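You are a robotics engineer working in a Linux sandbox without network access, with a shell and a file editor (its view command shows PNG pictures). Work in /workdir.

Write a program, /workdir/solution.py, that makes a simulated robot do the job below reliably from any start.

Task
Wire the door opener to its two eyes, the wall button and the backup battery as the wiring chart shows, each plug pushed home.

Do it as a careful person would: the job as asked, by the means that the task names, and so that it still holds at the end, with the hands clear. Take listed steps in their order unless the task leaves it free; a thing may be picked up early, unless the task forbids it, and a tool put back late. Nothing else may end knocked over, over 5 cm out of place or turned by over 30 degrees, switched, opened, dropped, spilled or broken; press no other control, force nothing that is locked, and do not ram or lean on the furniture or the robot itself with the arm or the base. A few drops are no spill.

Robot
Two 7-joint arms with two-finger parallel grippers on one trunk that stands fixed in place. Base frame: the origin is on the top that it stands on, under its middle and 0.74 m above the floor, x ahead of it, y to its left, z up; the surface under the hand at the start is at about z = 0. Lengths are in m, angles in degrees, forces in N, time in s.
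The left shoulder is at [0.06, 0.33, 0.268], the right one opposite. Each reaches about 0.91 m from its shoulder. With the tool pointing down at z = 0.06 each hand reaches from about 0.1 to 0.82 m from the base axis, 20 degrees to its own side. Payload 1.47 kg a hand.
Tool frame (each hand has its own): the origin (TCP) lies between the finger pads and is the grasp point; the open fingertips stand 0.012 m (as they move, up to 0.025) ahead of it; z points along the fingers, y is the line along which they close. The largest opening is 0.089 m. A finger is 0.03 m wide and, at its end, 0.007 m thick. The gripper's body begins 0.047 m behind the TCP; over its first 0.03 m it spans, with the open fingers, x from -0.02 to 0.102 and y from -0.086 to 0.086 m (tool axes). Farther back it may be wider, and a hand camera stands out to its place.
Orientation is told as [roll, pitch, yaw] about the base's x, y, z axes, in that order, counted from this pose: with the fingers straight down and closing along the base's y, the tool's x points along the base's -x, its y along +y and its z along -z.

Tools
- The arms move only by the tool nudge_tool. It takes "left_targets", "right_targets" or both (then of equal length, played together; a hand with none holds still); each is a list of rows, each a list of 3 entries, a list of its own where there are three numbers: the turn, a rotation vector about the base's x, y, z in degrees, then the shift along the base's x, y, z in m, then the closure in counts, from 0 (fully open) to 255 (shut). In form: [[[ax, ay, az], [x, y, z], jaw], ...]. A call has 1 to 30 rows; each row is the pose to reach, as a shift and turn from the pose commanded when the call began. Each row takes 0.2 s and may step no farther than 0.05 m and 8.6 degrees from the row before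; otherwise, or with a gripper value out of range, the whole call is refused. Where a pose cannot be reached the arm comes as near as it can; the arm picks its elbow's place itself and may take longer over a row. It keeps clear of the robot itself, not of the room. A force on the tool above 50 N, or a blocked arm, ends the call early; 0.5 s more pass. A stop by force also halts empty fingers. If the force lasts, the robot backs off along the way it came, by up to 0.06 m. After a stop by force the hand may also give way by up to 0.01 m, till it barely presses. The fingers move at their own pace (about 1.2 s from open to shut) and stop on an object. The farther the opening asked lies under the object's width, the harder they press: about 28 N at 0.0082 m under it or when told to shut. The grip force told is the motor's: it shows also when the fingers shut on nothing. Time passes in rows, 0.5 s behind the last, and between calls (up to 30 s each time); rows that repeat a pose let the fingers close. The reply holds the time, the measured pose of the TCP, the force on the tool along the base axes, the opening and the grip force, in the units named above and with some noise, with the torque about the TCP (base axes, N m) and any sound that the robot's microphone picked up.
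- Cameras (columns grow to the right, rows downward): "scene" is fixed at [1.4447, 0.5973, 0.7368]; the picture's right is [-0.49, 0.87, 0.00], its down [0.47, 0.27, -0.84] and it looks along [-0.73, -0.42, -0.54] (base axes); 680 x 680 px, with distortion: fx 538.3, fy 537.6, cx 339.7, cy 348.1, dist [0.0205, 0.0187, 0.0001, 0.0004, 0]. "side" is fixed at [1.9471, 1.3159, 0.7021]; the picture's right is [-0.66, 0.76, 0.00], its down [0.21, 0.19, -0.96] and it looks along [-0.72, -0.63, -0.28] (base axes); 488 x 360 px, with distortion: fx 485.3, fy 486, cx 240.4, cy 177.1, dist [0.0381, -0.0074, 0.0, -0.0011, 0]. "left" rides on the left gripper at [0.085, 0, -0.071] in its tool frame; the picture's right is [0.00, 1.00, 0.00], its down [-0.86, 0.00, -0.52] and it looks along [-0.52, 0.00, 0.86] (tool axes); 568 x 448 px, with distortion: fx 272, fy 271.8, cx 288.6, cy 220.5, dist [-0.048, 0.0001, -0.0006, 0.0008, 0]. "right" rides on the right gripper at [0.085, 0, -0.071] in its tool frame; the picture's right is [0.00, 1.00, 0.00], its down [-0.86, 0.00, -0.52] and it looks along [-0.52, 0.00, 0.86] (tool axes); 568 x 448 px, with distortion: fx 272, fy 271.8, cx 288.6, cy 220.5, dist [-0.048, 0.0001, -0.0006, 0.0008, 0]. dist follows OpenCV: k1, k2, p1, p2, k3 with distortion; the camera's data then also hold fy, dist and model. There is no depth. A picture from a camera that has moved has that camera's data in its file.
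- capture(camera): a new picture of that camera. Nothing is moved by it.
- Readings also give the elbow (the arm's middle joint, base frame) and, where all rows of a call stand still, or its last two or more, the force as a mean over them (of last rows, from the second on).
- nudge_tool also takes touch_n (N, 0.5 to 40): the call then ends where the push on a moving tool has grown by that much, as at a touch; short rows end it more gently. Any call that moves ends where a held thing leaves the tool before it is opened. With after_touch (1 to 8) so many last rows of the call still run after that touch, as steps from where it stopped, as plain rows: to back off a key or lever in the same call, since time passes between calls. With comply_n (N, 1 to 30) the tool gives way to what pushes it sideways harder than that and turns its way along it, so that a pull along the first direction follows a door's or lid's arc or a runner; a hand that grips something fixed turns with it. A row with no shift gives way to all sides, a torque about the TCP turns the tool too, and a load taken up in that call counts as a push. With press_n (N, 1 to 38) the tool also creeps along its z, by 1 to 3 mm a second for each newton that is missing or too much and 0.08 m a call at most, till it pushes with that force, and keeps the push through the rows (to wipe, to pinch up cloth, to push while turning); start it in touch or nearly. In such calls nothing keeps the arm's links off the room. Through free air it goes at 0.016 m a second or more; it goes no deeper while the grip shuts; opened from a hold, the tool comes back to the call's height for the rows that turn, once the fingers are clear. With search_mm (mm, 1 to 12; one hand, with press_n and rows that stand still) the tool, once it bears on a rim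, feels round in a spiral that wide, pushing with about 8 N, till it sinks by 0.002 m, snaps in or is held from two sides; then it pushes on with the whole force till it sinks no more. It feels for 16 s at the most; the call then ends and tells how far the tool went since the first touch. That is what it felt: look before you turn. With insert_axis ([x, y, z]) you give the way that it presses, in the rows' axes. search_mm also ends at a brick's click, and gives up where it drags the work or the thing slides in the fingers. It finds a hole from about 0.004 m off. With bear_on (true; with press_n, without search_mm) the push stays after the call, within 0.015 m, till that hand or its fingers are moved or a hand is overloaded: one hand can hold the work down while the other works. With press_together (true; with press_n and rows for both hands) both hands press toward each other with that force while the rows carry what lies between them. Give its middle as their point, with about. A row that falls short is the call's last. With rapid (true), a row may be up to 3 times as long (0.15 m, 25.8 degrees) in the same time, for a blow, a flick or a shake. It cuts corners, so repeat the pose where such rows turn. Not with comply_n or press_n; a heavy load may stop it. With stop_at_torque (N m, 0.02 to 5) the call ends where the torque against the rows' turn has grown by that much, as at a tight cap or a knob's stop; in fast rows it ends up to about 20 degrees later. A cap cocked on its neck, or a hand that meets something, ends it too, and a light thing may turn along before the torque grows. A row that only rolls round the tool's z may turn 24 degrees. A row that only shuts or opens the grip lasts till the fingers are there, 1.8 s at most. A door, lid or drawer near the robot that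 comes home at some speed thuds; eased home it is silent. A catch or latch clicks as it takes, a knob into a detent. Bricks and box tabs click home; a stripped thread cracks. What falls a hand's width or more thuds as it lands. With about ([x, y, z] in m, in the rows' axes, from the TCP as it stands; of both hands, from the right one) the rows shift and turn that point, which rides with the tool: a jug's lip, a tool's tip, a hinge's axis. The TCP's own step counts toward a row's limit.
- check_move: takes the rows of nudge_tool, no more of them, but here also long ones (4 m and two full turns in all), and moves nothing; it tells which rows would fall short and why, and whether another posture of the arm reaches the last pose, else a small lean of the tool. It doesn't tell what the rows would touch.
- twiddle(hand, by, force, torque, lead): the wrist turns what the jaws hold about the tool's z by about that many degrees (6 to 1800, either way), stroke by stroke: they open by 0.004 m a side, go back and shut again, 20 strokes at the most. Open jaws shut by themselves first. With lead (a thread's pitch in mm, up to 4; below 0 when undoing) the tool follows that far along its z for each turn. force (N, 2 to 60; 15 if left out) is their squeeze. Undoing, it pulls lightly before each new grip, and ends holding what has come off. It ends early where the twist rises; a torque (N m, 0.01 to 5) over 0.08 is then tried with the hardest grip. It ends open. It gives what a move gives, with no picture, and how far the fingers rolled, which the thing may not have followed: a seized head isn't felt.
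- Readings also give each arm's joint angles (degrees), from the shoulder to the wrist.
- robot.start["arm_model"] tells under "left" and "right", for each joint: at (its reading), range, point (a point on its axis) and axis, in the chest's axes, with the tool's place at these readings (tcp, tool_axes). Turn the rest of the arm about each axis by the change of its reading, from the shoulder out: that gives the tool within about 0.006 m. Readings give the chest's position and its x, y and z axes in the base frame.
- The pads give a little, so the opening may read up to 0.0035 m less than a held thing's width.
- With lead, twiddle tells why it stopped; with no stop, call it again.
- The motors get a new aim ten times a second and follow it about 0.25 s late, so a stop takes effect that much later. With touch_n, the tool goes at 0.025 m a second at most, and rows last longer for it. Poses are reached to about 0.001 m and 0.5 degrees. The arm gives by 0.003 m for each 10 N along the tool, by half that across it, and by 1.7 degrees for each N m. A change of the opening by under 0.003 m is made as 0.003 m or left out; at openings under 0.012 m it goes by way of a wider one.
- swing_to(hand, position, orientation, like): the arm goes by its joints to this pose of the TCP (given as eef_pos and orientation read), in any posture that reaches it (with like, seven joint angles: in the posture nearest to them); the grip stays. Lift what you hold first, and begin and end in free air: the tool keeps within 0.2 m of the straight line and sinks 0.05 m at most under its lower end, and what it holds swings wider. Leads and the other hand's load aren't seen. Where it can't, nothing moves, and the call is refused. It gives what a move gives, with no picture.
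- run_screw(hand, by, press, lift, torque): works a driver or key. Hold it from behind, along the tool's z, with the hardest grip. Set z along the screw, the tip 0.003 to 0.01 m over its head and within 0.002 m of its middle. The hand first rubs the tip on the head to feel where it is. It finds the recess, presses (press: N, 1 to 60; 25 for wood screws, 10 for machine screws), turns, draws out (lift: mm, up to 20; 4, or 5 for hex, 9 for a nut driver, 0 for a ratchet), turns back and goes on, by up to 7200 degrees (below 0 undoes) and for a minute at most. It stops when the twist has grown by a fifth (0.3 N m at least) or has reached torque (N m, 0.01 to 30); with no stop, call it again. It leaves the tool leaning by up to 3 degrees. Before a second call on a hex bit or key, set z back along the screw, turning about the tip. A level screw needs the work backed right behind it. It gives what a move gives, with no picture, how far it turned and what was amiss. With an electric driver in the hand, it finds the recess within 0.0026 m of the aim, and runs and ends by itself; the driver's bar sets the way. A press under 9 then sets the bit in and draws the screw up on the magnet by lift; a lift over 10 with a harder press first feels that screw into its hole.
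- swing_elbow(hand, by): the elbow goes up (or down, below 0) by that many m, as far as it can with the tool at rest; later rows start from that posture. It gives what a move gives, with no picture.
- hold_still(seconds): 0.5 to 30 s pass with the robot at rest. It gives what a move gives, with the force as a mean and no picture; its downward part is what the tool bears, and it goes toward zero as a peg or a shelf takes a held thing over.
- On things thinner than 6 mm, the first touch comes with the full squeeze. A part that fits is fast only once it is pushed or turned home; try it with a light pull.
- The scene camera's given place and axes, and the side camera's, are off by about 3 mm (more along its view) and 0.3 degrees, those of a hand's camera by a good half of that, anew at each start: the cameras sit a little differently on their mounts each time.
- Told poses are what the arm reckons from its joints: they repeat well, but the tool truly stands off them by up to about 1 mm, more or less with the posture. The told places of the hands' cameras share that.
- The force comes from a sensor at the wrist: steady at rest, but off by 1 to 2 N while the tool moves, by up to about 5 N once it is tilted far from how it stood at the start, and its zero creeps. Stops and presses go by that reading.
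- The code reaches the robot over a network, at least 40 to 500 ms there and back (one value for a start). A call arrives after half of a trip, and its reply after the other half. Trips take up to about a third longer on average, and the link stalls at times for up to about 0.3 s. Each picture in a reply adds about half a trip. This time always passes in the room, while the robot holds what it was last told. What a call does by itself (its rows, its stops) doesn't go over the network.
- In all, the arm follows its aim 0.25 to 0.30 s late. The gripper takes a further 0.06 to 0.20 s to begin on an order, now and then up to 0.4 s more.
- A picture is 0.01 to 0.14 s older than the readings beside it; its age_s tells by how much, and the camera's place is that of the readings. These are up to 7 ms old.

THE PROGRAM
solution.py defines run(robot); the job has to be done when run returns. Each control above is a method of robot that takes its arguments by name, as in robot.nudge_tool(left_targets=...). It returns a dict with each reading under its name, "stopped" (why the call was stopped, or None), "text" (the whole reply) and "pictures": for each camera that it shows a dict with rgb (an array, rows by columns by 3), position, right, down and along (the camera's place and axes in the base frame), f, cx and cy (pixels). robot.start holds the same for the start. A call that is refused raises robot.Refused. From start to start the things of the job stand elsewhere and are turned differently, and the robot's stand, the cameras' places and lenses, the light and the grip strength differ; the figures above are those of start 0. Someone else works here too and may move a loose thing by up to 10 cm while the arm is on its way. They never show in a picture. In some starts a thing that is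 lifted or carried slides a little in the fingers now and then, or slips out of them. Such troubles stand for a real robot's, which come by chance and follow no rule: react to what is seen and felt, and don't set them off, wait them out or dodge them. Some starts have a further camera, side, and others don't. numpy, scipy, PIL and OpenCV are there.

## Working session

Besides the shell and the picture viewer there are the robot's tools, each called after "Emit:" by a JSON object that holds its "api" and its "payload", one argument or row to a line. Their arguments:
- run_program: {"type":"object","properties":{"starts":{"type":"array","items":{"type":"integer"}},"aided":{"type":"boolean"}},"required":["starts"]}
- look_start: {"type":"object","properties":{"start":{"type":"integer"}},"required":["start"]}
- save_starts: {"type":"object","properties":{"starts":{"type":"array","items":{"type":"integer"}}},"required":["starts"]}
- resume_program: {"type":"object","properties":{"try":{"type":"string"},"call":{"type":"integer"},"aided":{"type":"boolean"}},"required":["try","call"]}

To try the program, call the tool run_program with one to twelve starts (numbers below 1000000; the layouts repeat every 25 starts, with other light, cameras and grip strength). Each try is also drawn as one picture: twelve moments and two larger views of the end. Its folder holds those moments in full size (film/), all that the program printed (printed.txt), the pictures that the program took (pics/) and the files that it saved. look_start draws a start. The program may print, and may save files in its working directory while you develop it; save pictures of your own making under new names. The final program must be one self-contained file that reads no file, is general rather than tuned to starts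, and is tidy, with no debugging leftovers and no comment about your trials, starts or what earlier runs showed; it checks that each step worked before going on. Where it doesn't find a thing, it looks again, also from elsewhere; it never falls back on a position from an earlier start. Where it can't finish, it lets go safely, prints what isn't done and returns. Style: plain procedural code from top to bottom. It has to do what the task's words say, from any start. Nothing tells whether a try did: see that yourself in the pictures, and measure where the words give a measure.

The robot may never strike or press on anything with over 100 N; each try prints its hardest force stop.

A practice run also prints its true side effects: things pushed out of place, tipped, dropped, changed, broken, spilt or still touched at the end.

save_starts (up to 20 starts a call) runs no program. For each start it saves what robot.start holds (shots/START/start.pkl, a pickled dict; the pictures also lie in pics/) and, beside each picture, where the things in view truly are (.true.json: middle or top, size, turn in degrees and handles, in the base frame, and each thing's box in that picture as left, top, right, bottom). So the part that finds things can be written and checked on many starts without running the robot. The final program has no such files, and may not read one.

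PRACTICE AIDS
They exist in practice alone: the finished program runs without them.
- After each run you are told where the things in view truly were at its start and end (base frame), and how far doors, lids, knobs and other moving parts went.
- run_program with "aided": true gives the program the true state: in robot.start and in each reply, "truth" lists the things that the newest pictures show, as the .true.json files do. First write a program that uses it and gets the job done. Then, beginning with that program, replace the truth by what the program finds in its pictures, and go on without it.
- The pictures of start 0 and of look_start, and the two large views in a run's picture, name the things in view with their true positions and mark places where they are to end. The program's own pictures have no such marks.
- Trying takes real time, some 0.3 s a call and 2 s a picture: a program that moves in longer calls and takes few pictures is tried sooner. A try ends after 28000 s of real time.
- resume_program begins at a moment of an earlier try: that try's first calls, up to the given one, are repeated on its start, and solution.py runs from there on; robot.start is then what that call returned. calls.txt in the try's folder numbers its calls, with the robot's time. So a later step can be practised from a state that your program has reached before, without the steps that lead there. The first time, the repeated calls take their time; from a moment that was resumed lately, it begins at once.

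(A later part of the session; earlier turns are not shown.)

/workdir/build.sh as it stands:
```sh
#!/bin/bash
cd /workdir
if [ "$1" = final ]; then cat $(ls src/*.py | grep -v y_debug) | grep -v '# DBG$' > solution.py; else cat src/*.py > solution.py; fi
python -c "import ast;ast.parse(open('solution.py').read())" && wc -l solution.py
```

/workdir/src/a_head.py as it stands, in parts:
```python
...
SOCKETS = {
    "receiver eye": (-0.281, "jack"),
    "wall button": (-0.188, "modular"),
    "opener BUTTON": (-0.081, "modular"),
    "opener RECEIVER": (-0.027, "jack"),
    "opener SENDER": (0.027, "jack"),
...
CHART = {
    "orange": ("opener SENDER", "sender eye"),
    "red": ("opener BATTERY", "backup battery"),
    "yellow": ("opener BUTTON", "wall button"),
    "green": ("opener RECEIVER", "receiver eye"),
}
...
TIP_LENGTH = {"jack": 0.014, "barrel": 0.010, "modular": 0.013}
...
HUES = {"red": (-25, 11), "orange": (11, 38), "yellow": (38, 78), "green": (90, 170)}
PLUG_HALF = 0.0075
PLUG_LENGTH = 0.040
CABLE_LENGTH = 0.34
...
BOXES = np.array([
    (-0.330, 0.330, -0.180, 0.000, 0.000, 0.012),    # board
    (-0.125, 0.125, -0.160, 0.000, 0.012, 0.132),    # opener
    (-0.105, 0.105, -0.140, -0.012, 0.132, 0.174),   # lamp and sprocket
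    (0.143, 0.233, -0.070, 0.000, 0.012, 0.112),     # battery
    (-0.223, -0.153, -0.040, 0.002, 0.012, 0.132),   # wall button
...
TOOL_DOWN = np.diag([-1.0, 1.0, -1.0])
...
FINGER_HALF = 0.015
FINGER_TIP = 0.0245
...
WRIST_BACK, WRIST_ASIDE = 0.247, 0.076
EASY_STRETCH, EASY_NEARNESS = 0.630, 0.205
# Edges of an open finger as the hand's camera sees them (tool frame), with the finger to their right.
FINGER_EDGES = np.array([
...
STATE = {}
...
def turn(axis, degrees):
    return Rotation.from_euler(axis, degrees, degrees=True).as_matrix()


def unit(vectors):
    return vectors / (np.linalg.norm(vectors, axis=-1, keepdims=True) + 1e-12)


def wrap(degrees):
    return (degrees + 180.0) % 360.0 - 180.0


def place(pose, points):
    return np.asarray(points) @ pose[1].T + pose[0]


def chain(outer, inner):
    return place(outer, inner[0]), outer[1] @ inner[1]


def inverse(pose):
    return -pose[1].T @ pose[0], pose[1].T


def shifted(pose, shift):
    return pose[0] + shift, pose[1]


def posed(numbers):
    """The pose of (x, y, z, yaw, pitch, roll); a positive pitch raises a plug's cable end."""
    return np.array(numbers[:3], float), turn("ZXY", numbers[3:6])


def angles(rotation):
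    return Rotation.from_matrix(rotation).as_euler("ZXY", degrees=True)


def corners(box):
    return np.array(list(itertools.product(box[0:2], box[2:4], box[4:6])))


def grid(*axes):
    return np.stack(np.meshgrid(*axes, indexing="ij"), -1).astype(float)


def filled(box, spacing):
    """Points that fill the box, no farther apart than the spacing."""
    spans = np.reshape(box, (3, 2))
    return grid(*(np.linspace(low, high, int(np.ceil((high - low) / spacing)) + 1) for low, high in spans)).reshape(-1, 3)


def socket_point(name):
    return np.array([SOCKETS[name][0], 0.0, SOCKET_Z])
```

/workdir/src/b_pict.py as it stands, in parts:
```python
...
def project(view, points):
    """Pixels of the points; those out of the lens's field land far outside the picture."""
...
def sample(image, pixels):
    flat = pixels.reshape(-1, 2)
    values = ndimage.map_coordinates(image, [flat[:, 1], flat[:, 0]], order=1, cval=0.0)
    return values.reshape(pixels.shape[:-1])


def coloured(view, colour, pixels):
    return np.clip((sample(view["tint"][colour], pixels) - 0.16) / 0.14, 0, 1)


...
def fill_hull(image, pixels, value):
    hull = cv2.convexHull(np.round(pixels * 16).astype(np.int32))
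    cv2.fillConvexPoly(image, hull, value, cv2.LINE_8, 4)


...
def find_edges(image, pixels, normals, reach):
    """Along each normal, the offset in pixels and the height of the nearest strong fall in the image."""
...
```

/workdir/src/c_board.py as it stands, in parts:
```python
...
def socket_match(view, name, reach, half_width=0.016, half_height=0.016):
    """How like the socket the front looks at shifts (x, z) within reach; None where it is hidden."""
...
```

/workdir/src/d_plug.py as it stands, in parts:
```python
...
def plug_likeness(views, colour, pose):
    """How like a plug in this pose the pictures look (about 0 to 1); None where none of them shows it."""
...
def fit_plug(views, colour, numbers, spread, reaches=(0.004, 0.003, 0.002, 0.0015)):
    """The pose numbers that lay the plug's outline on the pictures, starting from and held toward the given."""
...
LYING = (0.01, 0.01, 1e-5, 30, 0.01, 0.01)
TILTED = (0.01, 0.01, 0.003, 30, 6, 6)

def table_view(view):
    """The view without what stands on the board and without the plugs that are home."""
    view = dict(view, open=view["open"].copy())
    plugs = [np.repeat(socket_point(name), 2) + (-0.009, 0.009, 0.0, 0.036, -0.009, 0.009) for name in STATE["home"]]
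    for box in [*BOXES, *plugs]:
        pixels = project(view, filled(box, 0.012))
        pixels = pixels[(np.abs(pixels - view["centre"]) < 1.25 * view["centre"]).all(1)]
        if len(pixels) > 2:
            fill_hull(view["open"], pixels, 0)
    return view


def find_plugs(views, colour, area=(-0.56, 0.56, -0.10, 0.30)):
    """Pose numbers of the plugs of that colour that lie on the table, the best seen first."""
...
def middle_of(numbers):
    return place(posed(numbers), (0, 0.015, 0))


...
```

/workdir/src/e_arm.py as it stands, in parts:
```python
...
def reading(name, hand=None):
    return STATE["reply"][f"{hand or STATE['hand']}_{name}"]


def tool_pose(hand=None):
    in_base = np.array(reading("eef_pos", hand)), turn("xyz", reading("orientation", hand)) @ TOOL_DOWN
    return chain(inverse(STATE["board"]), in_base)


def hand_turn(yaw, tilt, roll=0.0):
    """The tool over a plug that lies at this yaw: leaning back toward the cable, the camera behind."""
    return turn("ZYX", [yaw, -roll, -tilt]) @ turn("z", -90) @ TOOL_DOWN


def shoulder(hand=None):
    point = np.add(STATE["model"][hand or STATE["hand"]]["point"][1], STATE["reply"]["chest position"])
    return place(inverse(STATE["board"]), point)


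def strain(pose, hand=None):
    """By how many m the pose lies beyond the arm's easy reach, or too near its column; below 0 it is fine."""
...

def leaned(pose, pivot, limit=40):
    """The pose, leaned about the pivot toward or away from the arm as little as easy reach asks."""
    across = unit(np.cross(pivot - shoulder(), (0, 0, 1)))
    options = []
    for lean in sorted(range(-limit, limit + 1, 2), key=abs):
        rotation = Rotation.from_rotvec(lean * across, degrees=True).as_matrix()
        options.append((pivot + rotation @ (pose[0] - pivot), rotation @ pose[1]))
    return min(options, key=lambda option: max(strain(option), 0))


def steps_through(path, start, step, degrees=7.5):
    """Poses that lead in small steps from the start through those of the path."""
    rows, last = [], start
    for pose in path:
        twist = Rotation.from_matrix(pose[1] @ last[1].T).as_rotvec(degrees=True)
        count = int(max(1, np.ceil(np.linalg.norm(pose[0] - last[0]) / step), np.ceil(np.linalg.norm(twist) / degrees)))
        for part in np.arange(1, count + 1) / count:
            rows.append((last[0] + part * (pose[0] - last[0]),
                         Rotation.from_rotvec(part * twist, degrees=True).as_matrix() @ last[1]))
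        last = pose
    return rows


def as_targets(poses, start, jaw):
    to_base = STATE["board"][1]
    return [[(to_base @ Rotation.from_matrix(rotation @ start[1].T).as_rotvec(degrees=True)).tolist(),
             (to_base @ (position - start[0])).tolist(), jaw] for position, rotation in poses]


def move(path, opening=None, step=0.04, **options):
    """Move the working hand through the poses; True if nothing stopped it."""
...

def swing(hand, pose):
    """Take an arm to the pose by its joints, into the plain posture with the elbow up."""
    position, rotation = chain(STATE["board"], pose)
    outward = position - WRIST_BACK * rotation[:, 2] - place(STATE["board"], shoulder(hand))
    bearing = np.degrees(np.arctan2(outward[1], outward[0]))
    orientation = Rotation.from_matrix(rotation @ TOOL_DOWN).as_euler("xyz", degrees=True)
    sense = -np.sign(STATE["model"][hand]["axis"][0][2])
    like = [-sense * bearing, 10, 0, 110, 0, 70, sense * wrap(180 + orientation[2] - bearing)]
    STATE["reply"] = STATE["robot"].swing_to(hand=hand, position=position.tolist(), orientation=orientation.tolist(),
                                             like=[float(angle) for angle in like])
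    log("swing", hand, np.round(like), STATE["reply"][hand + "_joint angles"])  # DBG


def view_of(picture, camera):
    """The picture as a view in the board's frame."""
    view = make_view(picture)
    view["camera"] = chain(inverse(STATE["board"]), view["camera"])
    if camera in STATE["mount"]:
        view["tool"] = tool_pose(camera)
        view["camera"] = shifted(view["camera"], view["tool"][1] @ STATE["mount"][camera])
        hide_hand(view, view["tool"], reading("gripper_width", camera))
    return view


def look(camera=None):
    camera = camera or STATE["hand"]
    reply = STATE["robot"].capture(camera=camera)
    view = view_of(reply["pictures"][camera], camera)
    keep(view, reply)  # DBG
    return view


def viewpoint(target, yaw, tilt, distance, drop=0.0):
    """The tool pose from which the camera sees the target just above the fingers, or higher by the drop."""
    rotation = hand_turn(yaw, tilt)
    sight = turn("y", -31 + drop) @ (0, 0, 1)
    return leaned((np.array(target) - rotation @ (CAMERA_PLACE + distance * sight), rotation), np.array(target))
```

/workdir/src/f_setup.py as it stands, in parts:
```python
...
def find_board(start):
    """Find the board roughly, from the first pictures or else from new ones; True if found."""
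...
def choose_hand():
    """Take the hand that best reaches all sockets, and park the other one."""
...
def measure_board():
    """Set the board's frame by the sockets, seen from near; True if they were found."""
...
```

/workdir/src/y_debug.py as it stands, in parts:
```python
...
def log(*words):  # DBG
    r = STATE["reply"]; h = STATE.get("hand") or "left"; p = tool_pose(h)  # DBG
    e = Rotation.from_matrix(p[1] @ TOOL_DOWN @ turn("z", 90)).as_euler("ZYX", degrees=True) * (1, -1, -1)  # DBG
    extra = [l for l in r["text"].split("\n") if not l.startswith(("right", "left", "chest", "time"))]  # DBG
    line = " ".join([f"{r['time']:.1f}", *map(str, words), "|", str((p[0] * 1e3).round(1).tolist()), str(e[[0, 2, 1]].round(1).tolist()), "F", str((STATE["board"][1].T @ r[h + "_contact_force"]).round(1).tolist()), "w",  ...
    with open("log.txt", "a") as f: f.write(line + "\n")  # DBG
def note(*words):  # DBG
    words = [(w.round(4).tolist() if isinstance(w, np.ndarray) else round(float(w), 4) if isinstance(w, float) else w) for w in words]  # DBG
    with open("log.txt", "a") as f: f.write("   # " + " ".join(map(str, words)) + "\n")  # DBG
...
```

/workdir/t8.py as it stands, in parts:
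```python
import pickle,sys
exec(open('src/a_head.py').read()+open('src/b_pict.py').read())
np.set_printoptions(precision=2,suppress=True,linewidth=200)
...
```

View /workdir/v/a.png

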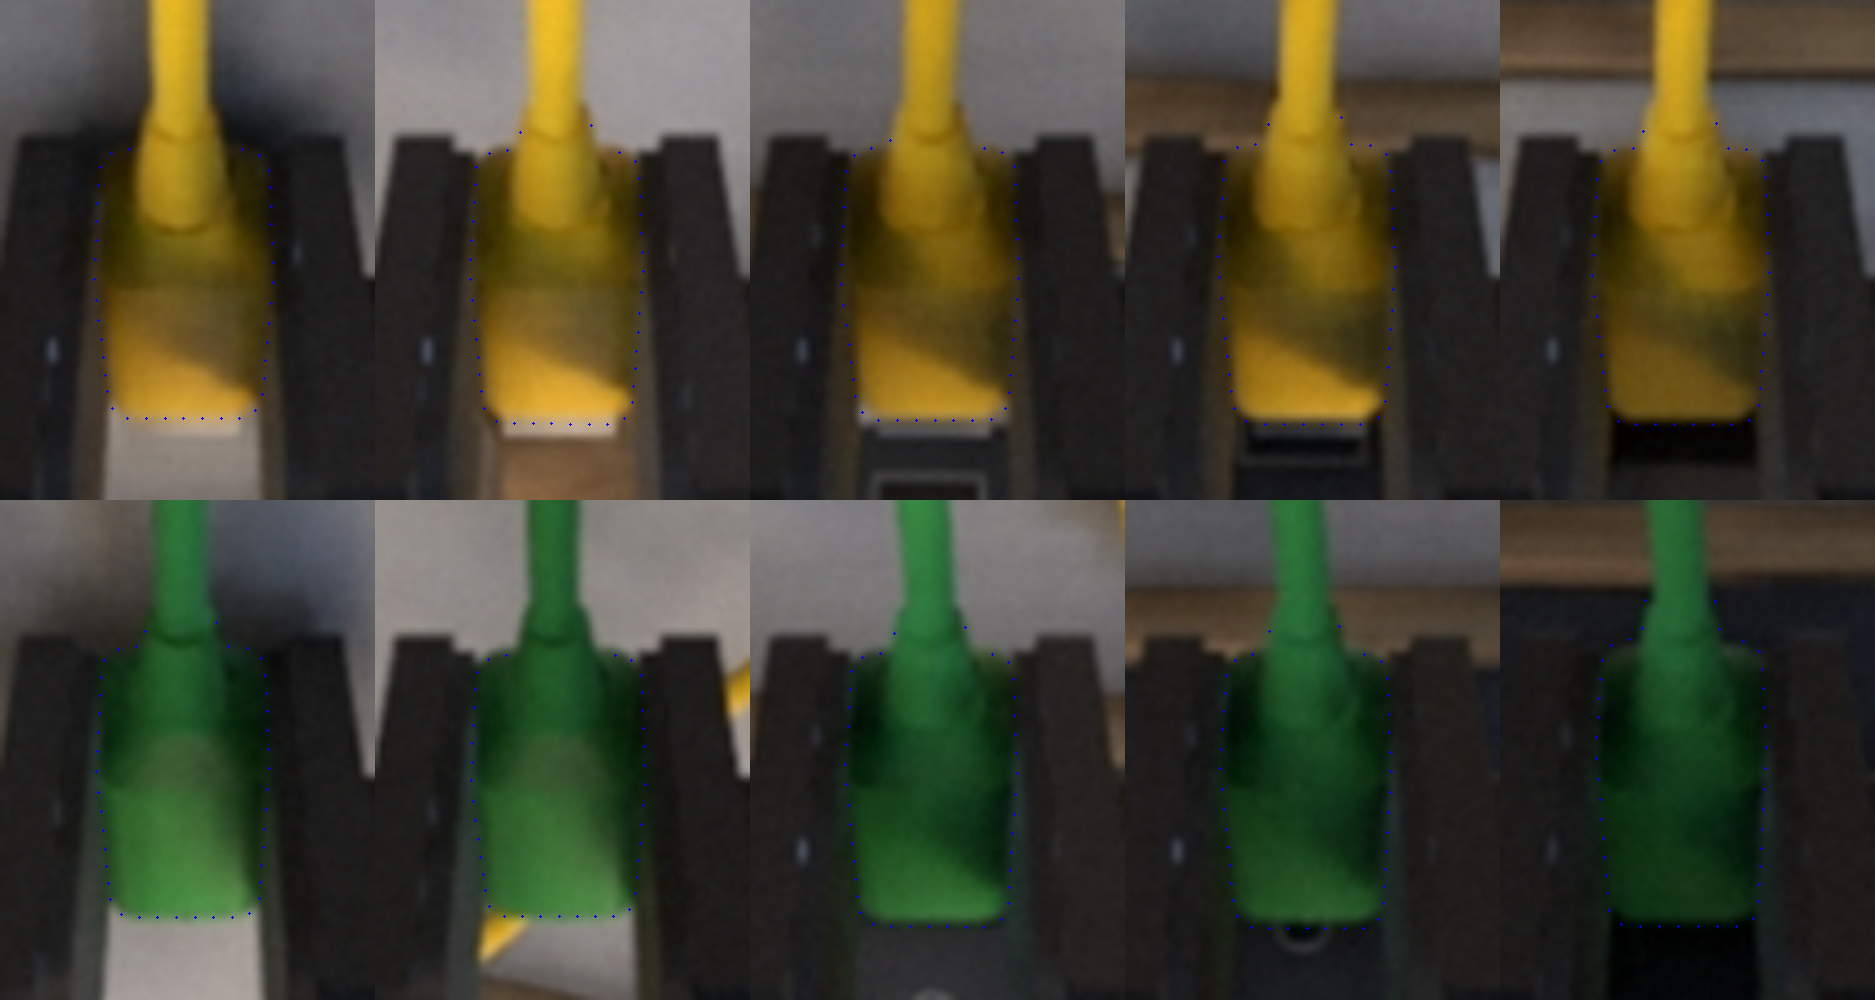

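```bash
cd /workdir; python - <<'EOF'
s=open('src/a_head.py').read()
s=s.replace("EASY_STRETCH, EASY_NEARNESS = 0.630, 0.205\n",'''EASY_STRETCH, EASY_NEARNESS = 0.635, 0.222
TILT = 19
# The hand behind its fingers, as boxes in the tool frame.
HAND_BOXES = [
    (-0.015, 0.015, -0.026, 0.026, -0.020, 0.024),   # fingers
    (-0.012, 0.012, -0.064, 0.064, -0.065, -0.030),  # knuckles
    (-0.022, 0.031, -0.051, 0.051, -0.150, -0.047),  # body
    (-0.055, -0.030, -0.017, 0.017, -0.120, -0.082),  # plug box
    (0.030, 0.107, -0.018, 0.018, -0.100, -0.067),   # camera
    (-0.045, 0.045, -0.045, 0.045, -0.250, -0.150),  # wrist
]
''')
open('src/a_head.py','w').write(s)

s=open('src/d_plug.py').read()
s=s.replace('''    plugs = [np.repeat(socket_point(name), 2) + (-0.009, 0.009, 0.0, 0.036, -0.009, 0.009) for name in STATE["home"]]
    for box in [*BOXES, *plugs]:''','''    for box in solids():''').replace('''def table_view(view):''','''def solids():
    """The boxes of the board and of the plugs that are home."""
    plugs = [np.repeat(socket_point(name), 2) + (-0.009, 0.009, 0.0, 0.036, -0.009, 0.009) for name in STATE["home"]]
    return np.array([*BOXES, *plugs])


def table_view(view):''')
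s+='''

def clutter_around(views, colour, plug):
    """Points of other plugs and of cables near this plug, carved out of the views."""
    points = plug[0] * (1, 1, 0) + filled((-0.045, 0.045, -0.030, 0.070, 0.002, 0.060), 0.002) @ turn(
        "z", angles(plug[1])[0]).T
    own = place(plug, np.vstack([corners((-0.0095, 0.0095, -0.002, 0.030, -0.0095, 0.0095)),
                                 corners((-0.005, 0.005, 0.03, 0.046, -0.005, 0.005))]))
    votes, empty = np.zeros((len(HUES), len(points))), np.zeros(len(points), bool)
    for view in map(table_view, views):
        pixels = project(view, points)
        hidden = np.zeros_like(view["open"])
        fill_hull(hidden, project(view, own), 1)
        visible = sample(view["open"], pixels) > 0.5
        shown = np.array([coloured(view, other, pixels) > 0.5 for other in HUES]) & visible
        empty |= visible & ~shown.any(0)
        shown[list(HUES).index(colour)] &= sample(hidden, pixels) < 0.5
        votes += shown
    return points[~empty & (votes.max(0) >= 2)]
'''
open('src/d_plug.py','w').write(s)

s=open('src/e_arm.py').read()
s=s.replace('''def steps_through(''','''def yaw_of(pose):
    return np.degrees(np.arctan2(pose[1][1, 1], pose[1][0, 1]))


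def wrist_angle(pose, hand=None):
    """About how far the last joint is turned in this pose, counted on from the yaw at the sockets."""
    outward = pose[0] - WRIST_BACK * pose[1][:, 2] - shoulder(hand)
    return wrap(90 - np.degrees(np.arctan2(outward[1], outward[0]))) + yaw_of(pose)


HAND_POINTS = np.vstack([filled(box, 0.013) for box in HAND_BOXES])


def clearance(pose, points=HAND_POINTS):
    """The least gap between the hand and what stands on the board."""
    points, boxes = place(pose, points), solids()[:, None]
    gaps = np.maximum(boxes[..., 0::2] - points, points - boxes[..., 1::2])
    return np.linalg.norm(np.maximum(gaps, 0), axis=2).min()


def steps_through(''')
old=s[s.index("def swing("):s.index("def view_of(")]
new='''def in_reach(path):
    """Whether the arm can follow the path from where it stands."""
    poses = steps_through(path, tool_pose(), 1.0, 60)
    targets = as_targets(poses[:-1:1 + len(poses) // 29] + poses[-1:], tool_pose(), STATE["jaw"])
    text = STATE["robot"].check_move(**{STATE["hand"] + "_targets": targets})["text"]
    note("check", text)  # DBG
    return "short" not in text


def route(start, goal, height):
    """A path to the goal that rises to the height (of the TCP), turns on the way and keeps clear of the board."""
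    twist = yaw_of(goal) - yaw_of(start)
    rest = Rotation.from_matrix(turn("z", -twist) @ goal[1] @ start[1].T).as_rotvec()
    best = None
    for higher, outward in ((0, 0), (0, 0.04), (0.02, 0.08), (0.05, 0.12), (0.12, 0.10)):
        first, last = (np.append(pose[0][:2], max(pose[0][2], height + higher)) for pose in (start, goal))
        path = []
        for part in np.linspace(0, 1, 9):
            position = first + part * (last - first) + (0, outward * min(1, 4 * part, 4 - 4 * part), 0)
            rotation = turn("z", part * twist) @ Rotation.from_rotvec(part * rest).as_matrix() @ start[1]
            slack = max(strain(start), strain(goal), 0) + 0.006
            path.append(leaned((position, rotation), position, slack))
        gap = min(clearance(pose) for pose in steps_through(path, path[0], 0.02, 10))
        if best is None or gap > best[0]:
            best = gap, path
        if gap > min(0.02, 0.8 * clearance(start), 0.8 * clearance(goal)):
            break
    path = [best[1][0], *best[1][1:-1], best[1][-1], goal]
    return [pose for pose, before in zip(path, [start] + path)
            if pose is goal or np.abs(pose[0] - before[0]).max() > 0.004 or np.abs(pose[1] - before[1]).max() > 0.04]


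def travel(goal, opening=None, height=0.10):
    return move(route(tool_pose(), goal, height), opening)


def swing(hand, pose):
    """Take an arm to the pose by its joints, into the plain posture with the elbow up."""
    position, rotation = chain(STATE["board"], pose)
    outward = position - WRIST_BACK * rotation[:, 2] - place(STATE["board"], shoulder(hand))
    sense = -np.sign(STATE["model"][hand]["axis"][0][2])
    like = [-sense * np.degrees(np.arctan2(outward[1], outward[0])), 10, 0, 110, 0, 70,
            sense * wrap(wrist_angle(pose, hand))]
    orientation = Rotation.from_matrix(rotation @ TOOL_DOWN).as_euler("xyz", degrees=True)
    STATE["reply"] = STATE["robot"].swing_to(hand=hand, position=position.tolist(), orientation=orientation.tolist(),
                                             like=[float(angle) for angle in like])
    log("swing", hand, np.round(like), STATE["reply"][hand + "_joint angles"])  # DBG


'''
s=s.replace(old,new)
s=s.replace("def leaned(pose, pivot, limit=40):","def leaned(pose, pivot, slack=0.0):").replace("sorted(range(-limit, limit + 1, 2), key=abs)","sorted(range(-40, 41, 2), key=abs)").replace('''        options.append((pivot + rotation @ (pose[0] - pivot), rotation @ pose[1]))
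    return min(options, key=lambda option: max(strain(option), 0))''','''        options.append((pivot + rotation @ (pose[0] - pivot), rotation @ pose[1]))
        if strain(options[-1]) <= slack:
            break
    return min(options, key=strain)''')
open('src/e_arm.py','w').write(s)
EOF
cat > src/g_pick.py <<'EOF'


# ---------------------------------------------------------------- picking a plug up

def hand_over(plug, spin=0.0, tilt=TILT, roll=0.0, aside=0.0, opening=0.026):
    """The tool's pose with the open fingers round the plug and their lowest corner on the table."""
    yaw, pitch, _ = angles(plug[1])
    rotation = hand_turn(yaw + spin, tilt - pitch * np.cos(np.radians(spin)), roll)
    tips = corners((-FINGER_HALF, FINGER_HALF, -opening / 2 - 0.0065, opening / 2 + 0.0065, 0, 0)) @ rotation.T
    middle = place(plug, (aside, 0.0168 if abs(spin) < 90 else 0.013, 0))
    level = max(0.0, middle[2] - PLUG_HALF - 0.002)
    return np.append(middle[:2], level - tips[:, 2].min()) - FINGER_TIP * rotation[:, 2], rotation


def grasp_options():
    """Ways to take a plug, the plainest first: cost, whether the plug can go straight to its socket, and form."""
    options = []
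    for back, spin, tilt, roll, aside in itertools.product((0, 180), (0, 12, -12, 24, -24), (TILT, 26, 33, 8, 0, -15),
                                                           (0, 8, -8, 16, -16, 26, -26), (0, 0.003, -0.003)):
        direct = not back and tilt >= TILT and abs(roll) <= 8
        cost = abs(spin) / 12 + abs(roll) / 5 + 150 * abs(aside) + (abs(tilt - TILT) / 7 if direct else 8 + abs(tilt) / 15)
        opening = 0.025 + 0.030 * abs(np.sin(np.radians(spin))) + 0.015 * abs(np.sin(np.radians(roll)))
        options.append((cost, direct, (back + spin, tilt, roll, aside, opening)))
    return sorted(options, key=lambda option: option[0])


GRASPS = grasp_options()


def backed(pose, distance):
    return shifted(pose, -distance * pose[1][:, 2])


def rank_grasps(plug, clutter, count=3):
    """The cheapest grasps that the arm can reach: cost, direct, pose and opening."""
    ranked = []
    for cost, direct, form in GRASPS:
        if len(ranked) >= count and cost > ranked[count - 1][0]:
            break
        pose, opening = hand_over(plug, *form), form[4]
        over = max(strain(pose), strain(backed(pose, 0.04)))
        if over > 0.014 or abs(wrist_angle(pose)) > 160:
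            continue
        x, y, z = np.abs(place(inverse(pose), clutter).T * [[1], [1], [0]]) + [[0], [0], [1]] * place(inverse(pose), clutter).T
        along = (x < FINGER_HALF + 0.001) & (z < FINGER_TIP)
        under = along & (y > opening / 2 - 0.001) & (y < opening / 2 + np.where(z > 0.012, 0.008, 0.014))
        between = along & (y <= opening / 2 - 0.001)
        cost += 200 * max(over, 0) + 0.25 * under.sum() + 0.5 * between.sum()
        if clearance(pose) > 0.004 and clearance(backed(pose, 0.04)) > 0.004:
            ranked = sorted(ranked + [(cost, direct, pose, opening, form)], key=lambda grasp: grasp[0])
    return ranked[:count]


def study(colour, numbers):
    """Look at a plug from near, from three sides. Gives its pose and the clutter round it, or None if it is gone."""
    target = middle_of(numbers)
    yaws = sorted(np.arange(-150, 151, 10), key=lambda yaw: abs(wrap(yaw - numbers[3])) + 0.5 * abs(yaw))

    def poses(yaw):
        sides = ((-0.045, 0, 0.22, 0), (0.045, 0, 0.22, 0), (0.0, 16, 0.185, 2))
        return [viewpoint(target + turn("z", yaw) @ (aside, 0, 0), yaw, tilt, distance, drop)
                for aside, tilt, distance, drop in sides]

    def usable(yaw):
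        return all(abs(wrist_angle(pose)) < 150 and clearance(pose) > 0.012 for pose in poses(yaw))

    views = []
    for pose in poses(next(filter(usable, yaws), 0)):
        travel(pose, 0.03, 0.085)
        views.append(look())
    area = (target[0] - 0.035, target[0] + 0.035, target[1] - 0.035, target[1] + 0.035)
    found = find_plugs(views, colour, area) or find_plugs(views[2:], colour, area)
    if not found:
        return None
    flat = min(found, key=lambda other: np.linalg.norm(middle_of(other) - target))
    tilted = fit_plug(views, colour, flat, TILTED)
    lies_flat = abs(middle_of(tilted)[2] - PLUG_HALF) < 0.002 and abs(tilted[4]) < 4.5
    note("study", colour, flat, tilted, lies_flat)  # DBG
    plug = posed(flat if lies_flat else tilted * (1, 1, 1, 1, 1, 0))
    return plug, clutter_around(views, colour, plug)


def held_view(grip):
    """A new picture of the held plug, in the frame of the plug as it should lie in the fingers."""
    view = look()
    frame = chain(view["tool"], grip)
    return view, dict(view, camera=chain(inverse(frame), view["camera"]), open=np.ones_like(view["open"]))


def held_ends(view, colour):
    """Rows of the held plug's front and rear edge in the picture, counted from where they should be."""
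    ends = grid([-0.0045, -0.0035, 0.0035, 0.0045], [0], [0])[:, 0, 0]
    rows = []
    for points, way in ((ends + (0, 0.0, 0.0068), 1), (ends * 1.35 + (0, 0.026, -0.0070), -1)):
        offsets, falls = find_edges(view["tint"][colour], project(view, points), np.tile([0.0, way], (4, 1)), 9)
        rows.append(way * np.median(offsets) if np.median(falls) > 0.012 else np.nan)
    return np.array(rows)


def holds_plug():
    return 0.0125 < reading("gripper_width") < 0.0168


def take_plug(colour, plug, pose, opening):
    """Close the fingers on the plug. Gives its pose in the tool frame, or None with the hand lifted clear."""
    above = backed(pose, 0.04)
    travel(above, opening, 0.07)
    view = look()
    numbers = np.append(plug[0], angles(plug[1]))
    again = fit_plug([view], colour, numbers, LYING)
    likeness = plug_likeness([view], colour, posed(again))
    note("again", (again - numbers)[:2] * 1e3, (again - numbers)[3], likeness)  # DBG
    if (likeness or 0) < 0.4 or np.linalg.norm(middle_of(again) - middle_of(numbers)) > 0.004:
        return None
    move([backed(pose, 0.02), backed(pose, 0.012)], touch_n=4)
    if not STATE["reply"]["stopped"]:
        move([backed(pose, -0.004)], step=0.002, touch_n=3)
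    early = (tool_pose()[0] - pose[0])[2]
    note("touch", early * 1e3)  # DBG
    if early > 0.005:
        move([above])
        return None
    move([backed(tool_pose(), 0.0012 if STATE["reply"]["stopped"] else 0.0)])
    move([tool_pose()], 0.0)
    if holds_plug():
        tool = tool_pose()
        grip = chain(inverse(tool), plug)
        lengthwise = unit(grip[1][:, 1] * (1, 0, 1))
        across = np.array([0.0, np.sign(grip[1][1, 0]), 0.0])
        middle = place(grip, (0, 0.015, 0)) * (1, 0, 1)
        return middle - 0.015 * lengthwise, np.stack([across, lengthwise, np.cross(across, lengthwise)], 1)
    note("missed", reading("gripper_width"))  # DBG
    move([tool_pose()], opening)
    move([above])
    return None
EOF
cat > src/h_plug.py <<'EOF'


# ---------------------------------------------------------------- pushing a plug home

def seat_pose(name, grip):
    """The tool's pose at the socket; a round plug is rolled about its axis as far as the arm's reach asks."""
    rolls = sorted(range(-36, 37, 2), key=abs) if SOCKETS[name][1] != "modular" else [0]
    poses = [chain((socket_point(name), turn("y", roll)), inverse(grip)) for roll in rolls]
    return min(poses, key=lambda pose: max(0, strain(pose), strain(shifted(pose, (0, 0.05, 0)))))


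def snapped():
    return "snap" in STATE["reply"]["text"]


def push(seat, force):
    """Push the held plug toward its socket till it bears with this force; True if it snapped in."""
    start = tool_pose()
    goal = np.array([start[0][0], seat[0][1] - 0.004 - 0.0009 * force, start[0][2]])
    if move([(goal, seat[1])], step=0.0025, touch_n=force):
        heard = snapped()
        slack = goal - tool_pose()[0]
        move([shifted(tool_pose(), -slack * (0, 1, 0))], step=0.004)
        return heard
    return snapped()


def feel_for_hole():
    still = [[[0, 0, 0], [0, 0, 0], STATE["jaw"]]] * 3
    STATE["reply"] = STATE["robot"].nudge_tool(**{STATE["hand"] + "_targets": still}, press_n=20, search_mm=5,
                                               insert_axis=(-STATE["board"][1][:, 1]).tolist())
    log("search")  # DBG
    return snapped()


def plug_in(colour, name, grip, ends):
    """Push the held plug, which stands before its socket, home; True if it snapped in."""
    seat, tip = seat_pose(name, grip), TIP_LENGTH[SOCKETS[name][1]]
    view, in_hand = held_view(grip)
    note("ends", ends, held_ends(in_hand, colour), truth_of(colour, chain(tool_pose(), grip)))  # DBG
    match = socket_match(dict(view, open=np.ones_like(view["open"])), name, 0.003, 0.008, 0.008)
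    if match is not None:  # DBG
        note("socket", (np.array(np.unravel_index(match.argmax(), match.shape)) - len(match) // 2) * 0.25, match.max())  # DBG
    seat = shifted(seat, (0, 0, 0.0004))
    for gap in (0.016, 0.008, 0.003):
        move([shifted(seat, (0, tip + gap, 0))])
    note("aim", (tool_pose()[0] - seat[0]) * 1e3)  # DBG
    home = push(seat, 8)
    note("first", (tool_pose()[0] - seat[0]) * 1e3, home)  # DBG
    if not home and (tool_pose()[0] - seat[0])[1] > tip - 0.0035:
        home = feel_for_hole()
        note("searched", (tool_pose()[0] - seat[0]) * 1e3, home)  # DBG
    for force in (16, 25, 33, 40):
        if not home and holds_plug() and (tool_pose()[0] - seat[0])[1] < tip - 0.002:
            home = push(seat, force)
            note("pushed", force, (tool_pose()[0] - seat[0]) * 1e3, home)  # DBG
    return home


def let_go():
    move([tool_pose()], 0.025)
    move([backed(tool_pose(), 0.035)])


def drag_point(grip, name, partner):
    """Where to carry the held plug first, so that its cable draws the partner into easy reach; None if needless."""
    way = unit(np.array([np.sign(SOCKETS[name][0] - partner[0]), 0.33, 0]))
    yaw = np.degrees(np.arctan2(-way[0], way[1]))
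    for distance in np.arange(0, 0.25, 0.01):
        drawn = posed([*(partner[:3] + distance * way), yaw, 0, 0])
        if strain(hand_over(drawn)) < -0.015:
            break
    if distance == 0 and strain(hand_over(posed(partner))) < 0:
        return None
    exit_point = drawn[0] + (PLUG_LENGTH + CABLE_LENGTH - 0.025) * way
    return chain((np.append(exit_point[:2] - (0, PLUG_LENGTH), 0.06), np.eye(3)), inverse(grip))


def wire_one(colour, numbers, name, partner):
    """Take the plug and push it home in the socket."""
    found = study(colour, numbers)
    if found is None:
        return
    plug, clutter = found
    grasps = rank_grasps(plug, clutter)
    note("grasps", len(clutter), [(round(g[0], 1), g[1], np.round(g[4], 3).tolist()) for g in grasps])  # DBG
    if not grasps or not grasps[0][1]:
        return
    grip = take_plug(colour, plug, *grasps[0][2:4])
    if grip is None:
        return
    ends = held_ends(held_view(grip)[1], colour)
    note("grip", grip[0] * 1e3, ends, truth_of(colour, chain(tool_pose(), grip)))  # DBG
    seat = seat_pose(name, grip)
    stops = [shifted(seat, (0, TIP_LENGTH[SOCKETS[name][1]] + 0.028, 0))]
    pull = None if partner is None else drag_point(grip, name, partner)
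    for stop in ([] if pull is None else [pull]) + stops:
        if not travel(stop, height=0.10) or not holds_plug():
            return let_go()
    if plug_in(colour, name, grip, ends):
        STATE["home"].append(name)
    let_go()
EOF
cat >> src/y_debug.py <<'EOF'
def truth_of(colour, pose):  # DBG
    best = None  # DBG
    for t in STATE.get("truth") or []:  # DBG
        if t["name"] == colour + " plug":  # DBG
            L = max(t["size"]); c = place(inverse(STATE["board"]), t["centre"]); d = c - place(pose, (0, 0.04 - L / 2, 0))  # DBG
            if best is None or np.linalg.norm(d) < np.linalg.norm(best[0]): best = d, t  # DBG
    return None if best is None else ("true-told", (best[0] * 1e3).round(1).tolist(), best[1]["yaw"], best[1]["tilt"])  # DBG
EOF
cat > src/z_run.py <<'EOF'


# ---------------------------------------------------------------- the job

def survey(x):
    travel(viewpoint((x, 0.10, 0), 0, -8, 0.38, 8))
    return look()


def next_step(colour):
    free = sorted((name for name in CHART[colour] if name not in STATE["home"]), key=lambda name: SOCKETS[name][0])
    side = np.sign(sum(SOCKETS[name][0] for name in CHART[colour]))
    views, plugs = [], []
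    for x in (0.2 * side, 0.0, -0.2 * side):
        views.append(survey(x))
        plugs = find_plugs(views, colour)[:len(free)]
        if len(plugs) == len(free):
            break
    note("plugs", colour, *plugs)  # DBG
    if not plugs:
        return
    plugs.sort(key=lambda numbers: middle_of(numbers)[0])
    if len(plugs) == 1:
        return wire_one(colour, plugs[0], min(free, key=lambda name: abs(SOCKETS[name][0] - plugs[0][0])), None)
    pairs = [(plugs[0], free[0], plugs[1]), (plugs[1], free[1], plugs[0])]
    wire_one(colour, *max(pairs, key=lambda pair: abs(SOCKETS[pair[1]][0] - pair[2][0])
                          - 5 * max(0, strain(hand_over(posed(pair[0]))))))


def run(robot):
    STATE.update(robot=robot, reply=robot.start, model=robot.start["arm_model"], board=posed(np.zeros(6)),
                 mount={"left": np.zeros(3), "right": np.zeros(3)}, hand="left", jaw=0, home=[])
    find_board(robot.start)
    choose_hand()
    measure_board()
    for colour in ("red", "yellow", "green", "orange"):
        for _ in range(4):
            if not set(CHART[colour]) <= set(STATE["home"]):
                next_step(colour)
    survey(0.0)
    print("not home:", [name for name in SOCKETS if name not in STATE["home"]])
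EOF
./build.sh
```

```text
1054 solution.py
```

Emit:
{"api": "run_program", "payload": {
  "starts": [0,2],
  "aided": true
}}

```text
start 0: the program ran to its end; ended at 338 s after 189 calls; force stops 0; side effects: none; picture: runs/007_start0/film.png
truly, at the start (base frame, m): orange lead middle [0.799, 0.341, 0.003]; orange plug middle [0.916, 0.291, 0.008], turned -144.0 degrees; orange plug middle [0.811, 0.213, 0.008], turned -144.0 degrees; red lead middle [0.557, 0.375, 0.004]; red plug middle [0.631, 0.272, 0.008], turned -175.0 degrees; red plug middle [0.501, 0.262, 0.008], turned -175.0 degrees; yellow lead middle [0.518, 0.336, 0.003]; yellow plug middle [0.568, 0.219, 0.008], turned 173.0 degrees; yellow plug middle [0.439, 0.235, 0.008], turned 173.0 degrees; green lead middle [0.251, 0.36, 0.003]; green plug middle [0.363, 0.3, 0.008], turned -149.0 degrees; green plug middle [0.252, 0.233, 0.008], turned -149.0 degrees
truly, at the end (base frame, m): orange lead middle [0.72, 0.259, 0.033]; orange plug middle [0.846, 0.167, 0.05], turned 180.0 degrees; orange plug middle [0.593, 0.167, 0.05], turned 180.0 degrees; red lead middle [0.7, 0.274, 0.024]; red plug middle [0.754, 0.17, 0.05], turned 180.0 degrees; red plug middle [0.647, 0.17, 0.05], turned 180.0 degrees; yellow lead middle [0.431, 0.273, 0.024]; yellow plug middle [0.485, 0.168, 0.05], turned 180.0 degrees; yellow plug middle [0.378, 0.168, 0.05], turned -180.0 degrees; green lead middle [0.251, 0.36, 0.003]; green plug middle [0.363, 0.3, 0.008], turned -149.0 degrees; green plug middle [0.252, 0.233, 0.008], turned -149.0 degrees
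not home: ['receiver eye', 'opener RECEIVER']

start 2: the program ran to its end; ended at 318 s after 208 calls; force stops 0; side effects: none; picture: runs/007_start2/film.png
truly, at the start (base frame, m): orange lead middle [0.734, 0.346, 0.004]; orange plug middle [0.791, 0.237, 0.008], turned 175.0 degrees; orange plug middle [0.66, 0.235, 0.008], turned 174.0 degrees; red lead middle [0.656, 0.327, 0.003]; red plug middle [0.721, 0.22, 0.008], turned 180.0 degrees; red plug middle [0.591, 0.22, 0.008], turned -180.0 degrees; yellow lead middle [0.441, 0.378, 0.003]; yellow plug middle [0.541, 0.3, 0.008], turned -159.0 degrees; yellow plug middle [0.42, 0.252, 0.008], turned -159.0 degrees; green lead middle [0.248, 0.33, 0.003]; green plug middle [0.31, 0.219, 0.008], turned 178.0 degrees; green plug middle [0.18, 0.223, 0.008], turned 178.0 degrees
truly, at the end (base frame, m): orange lead middle [0.59, 0.317, 0.017]; orange plug middle [0.664, 0.272, 0.008], turned -161.0 degrees; orange plug middle [0.593, 0.167, 0.05], turned 180.0 degrees; red lead middle [0.7, 0.274, 0.024]; red plug middle [0.754, 0.17, 0.05], turned 180.0 degrees; red plug middle [0.647, 0.17, 0.05], turned 180.0 degrees; yellow lead middle [0.432, 0.275, 0.029]; yellow plug middle [0.485, 0.168, 0.05], turned 180.0 degrees; yellow plug middle [0.378, 0.168, 0.05], turned 180.0 degrees; green lead middle [0.504, 0.33, 0.014]; green plug middle [0.539, 0.167, 0.05], turned -180.0 degrees; green plug middle [0.39, 0.313, 0.008], turned 156.0 degrees
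not home: ['receiver eye', 'sender eye']
```

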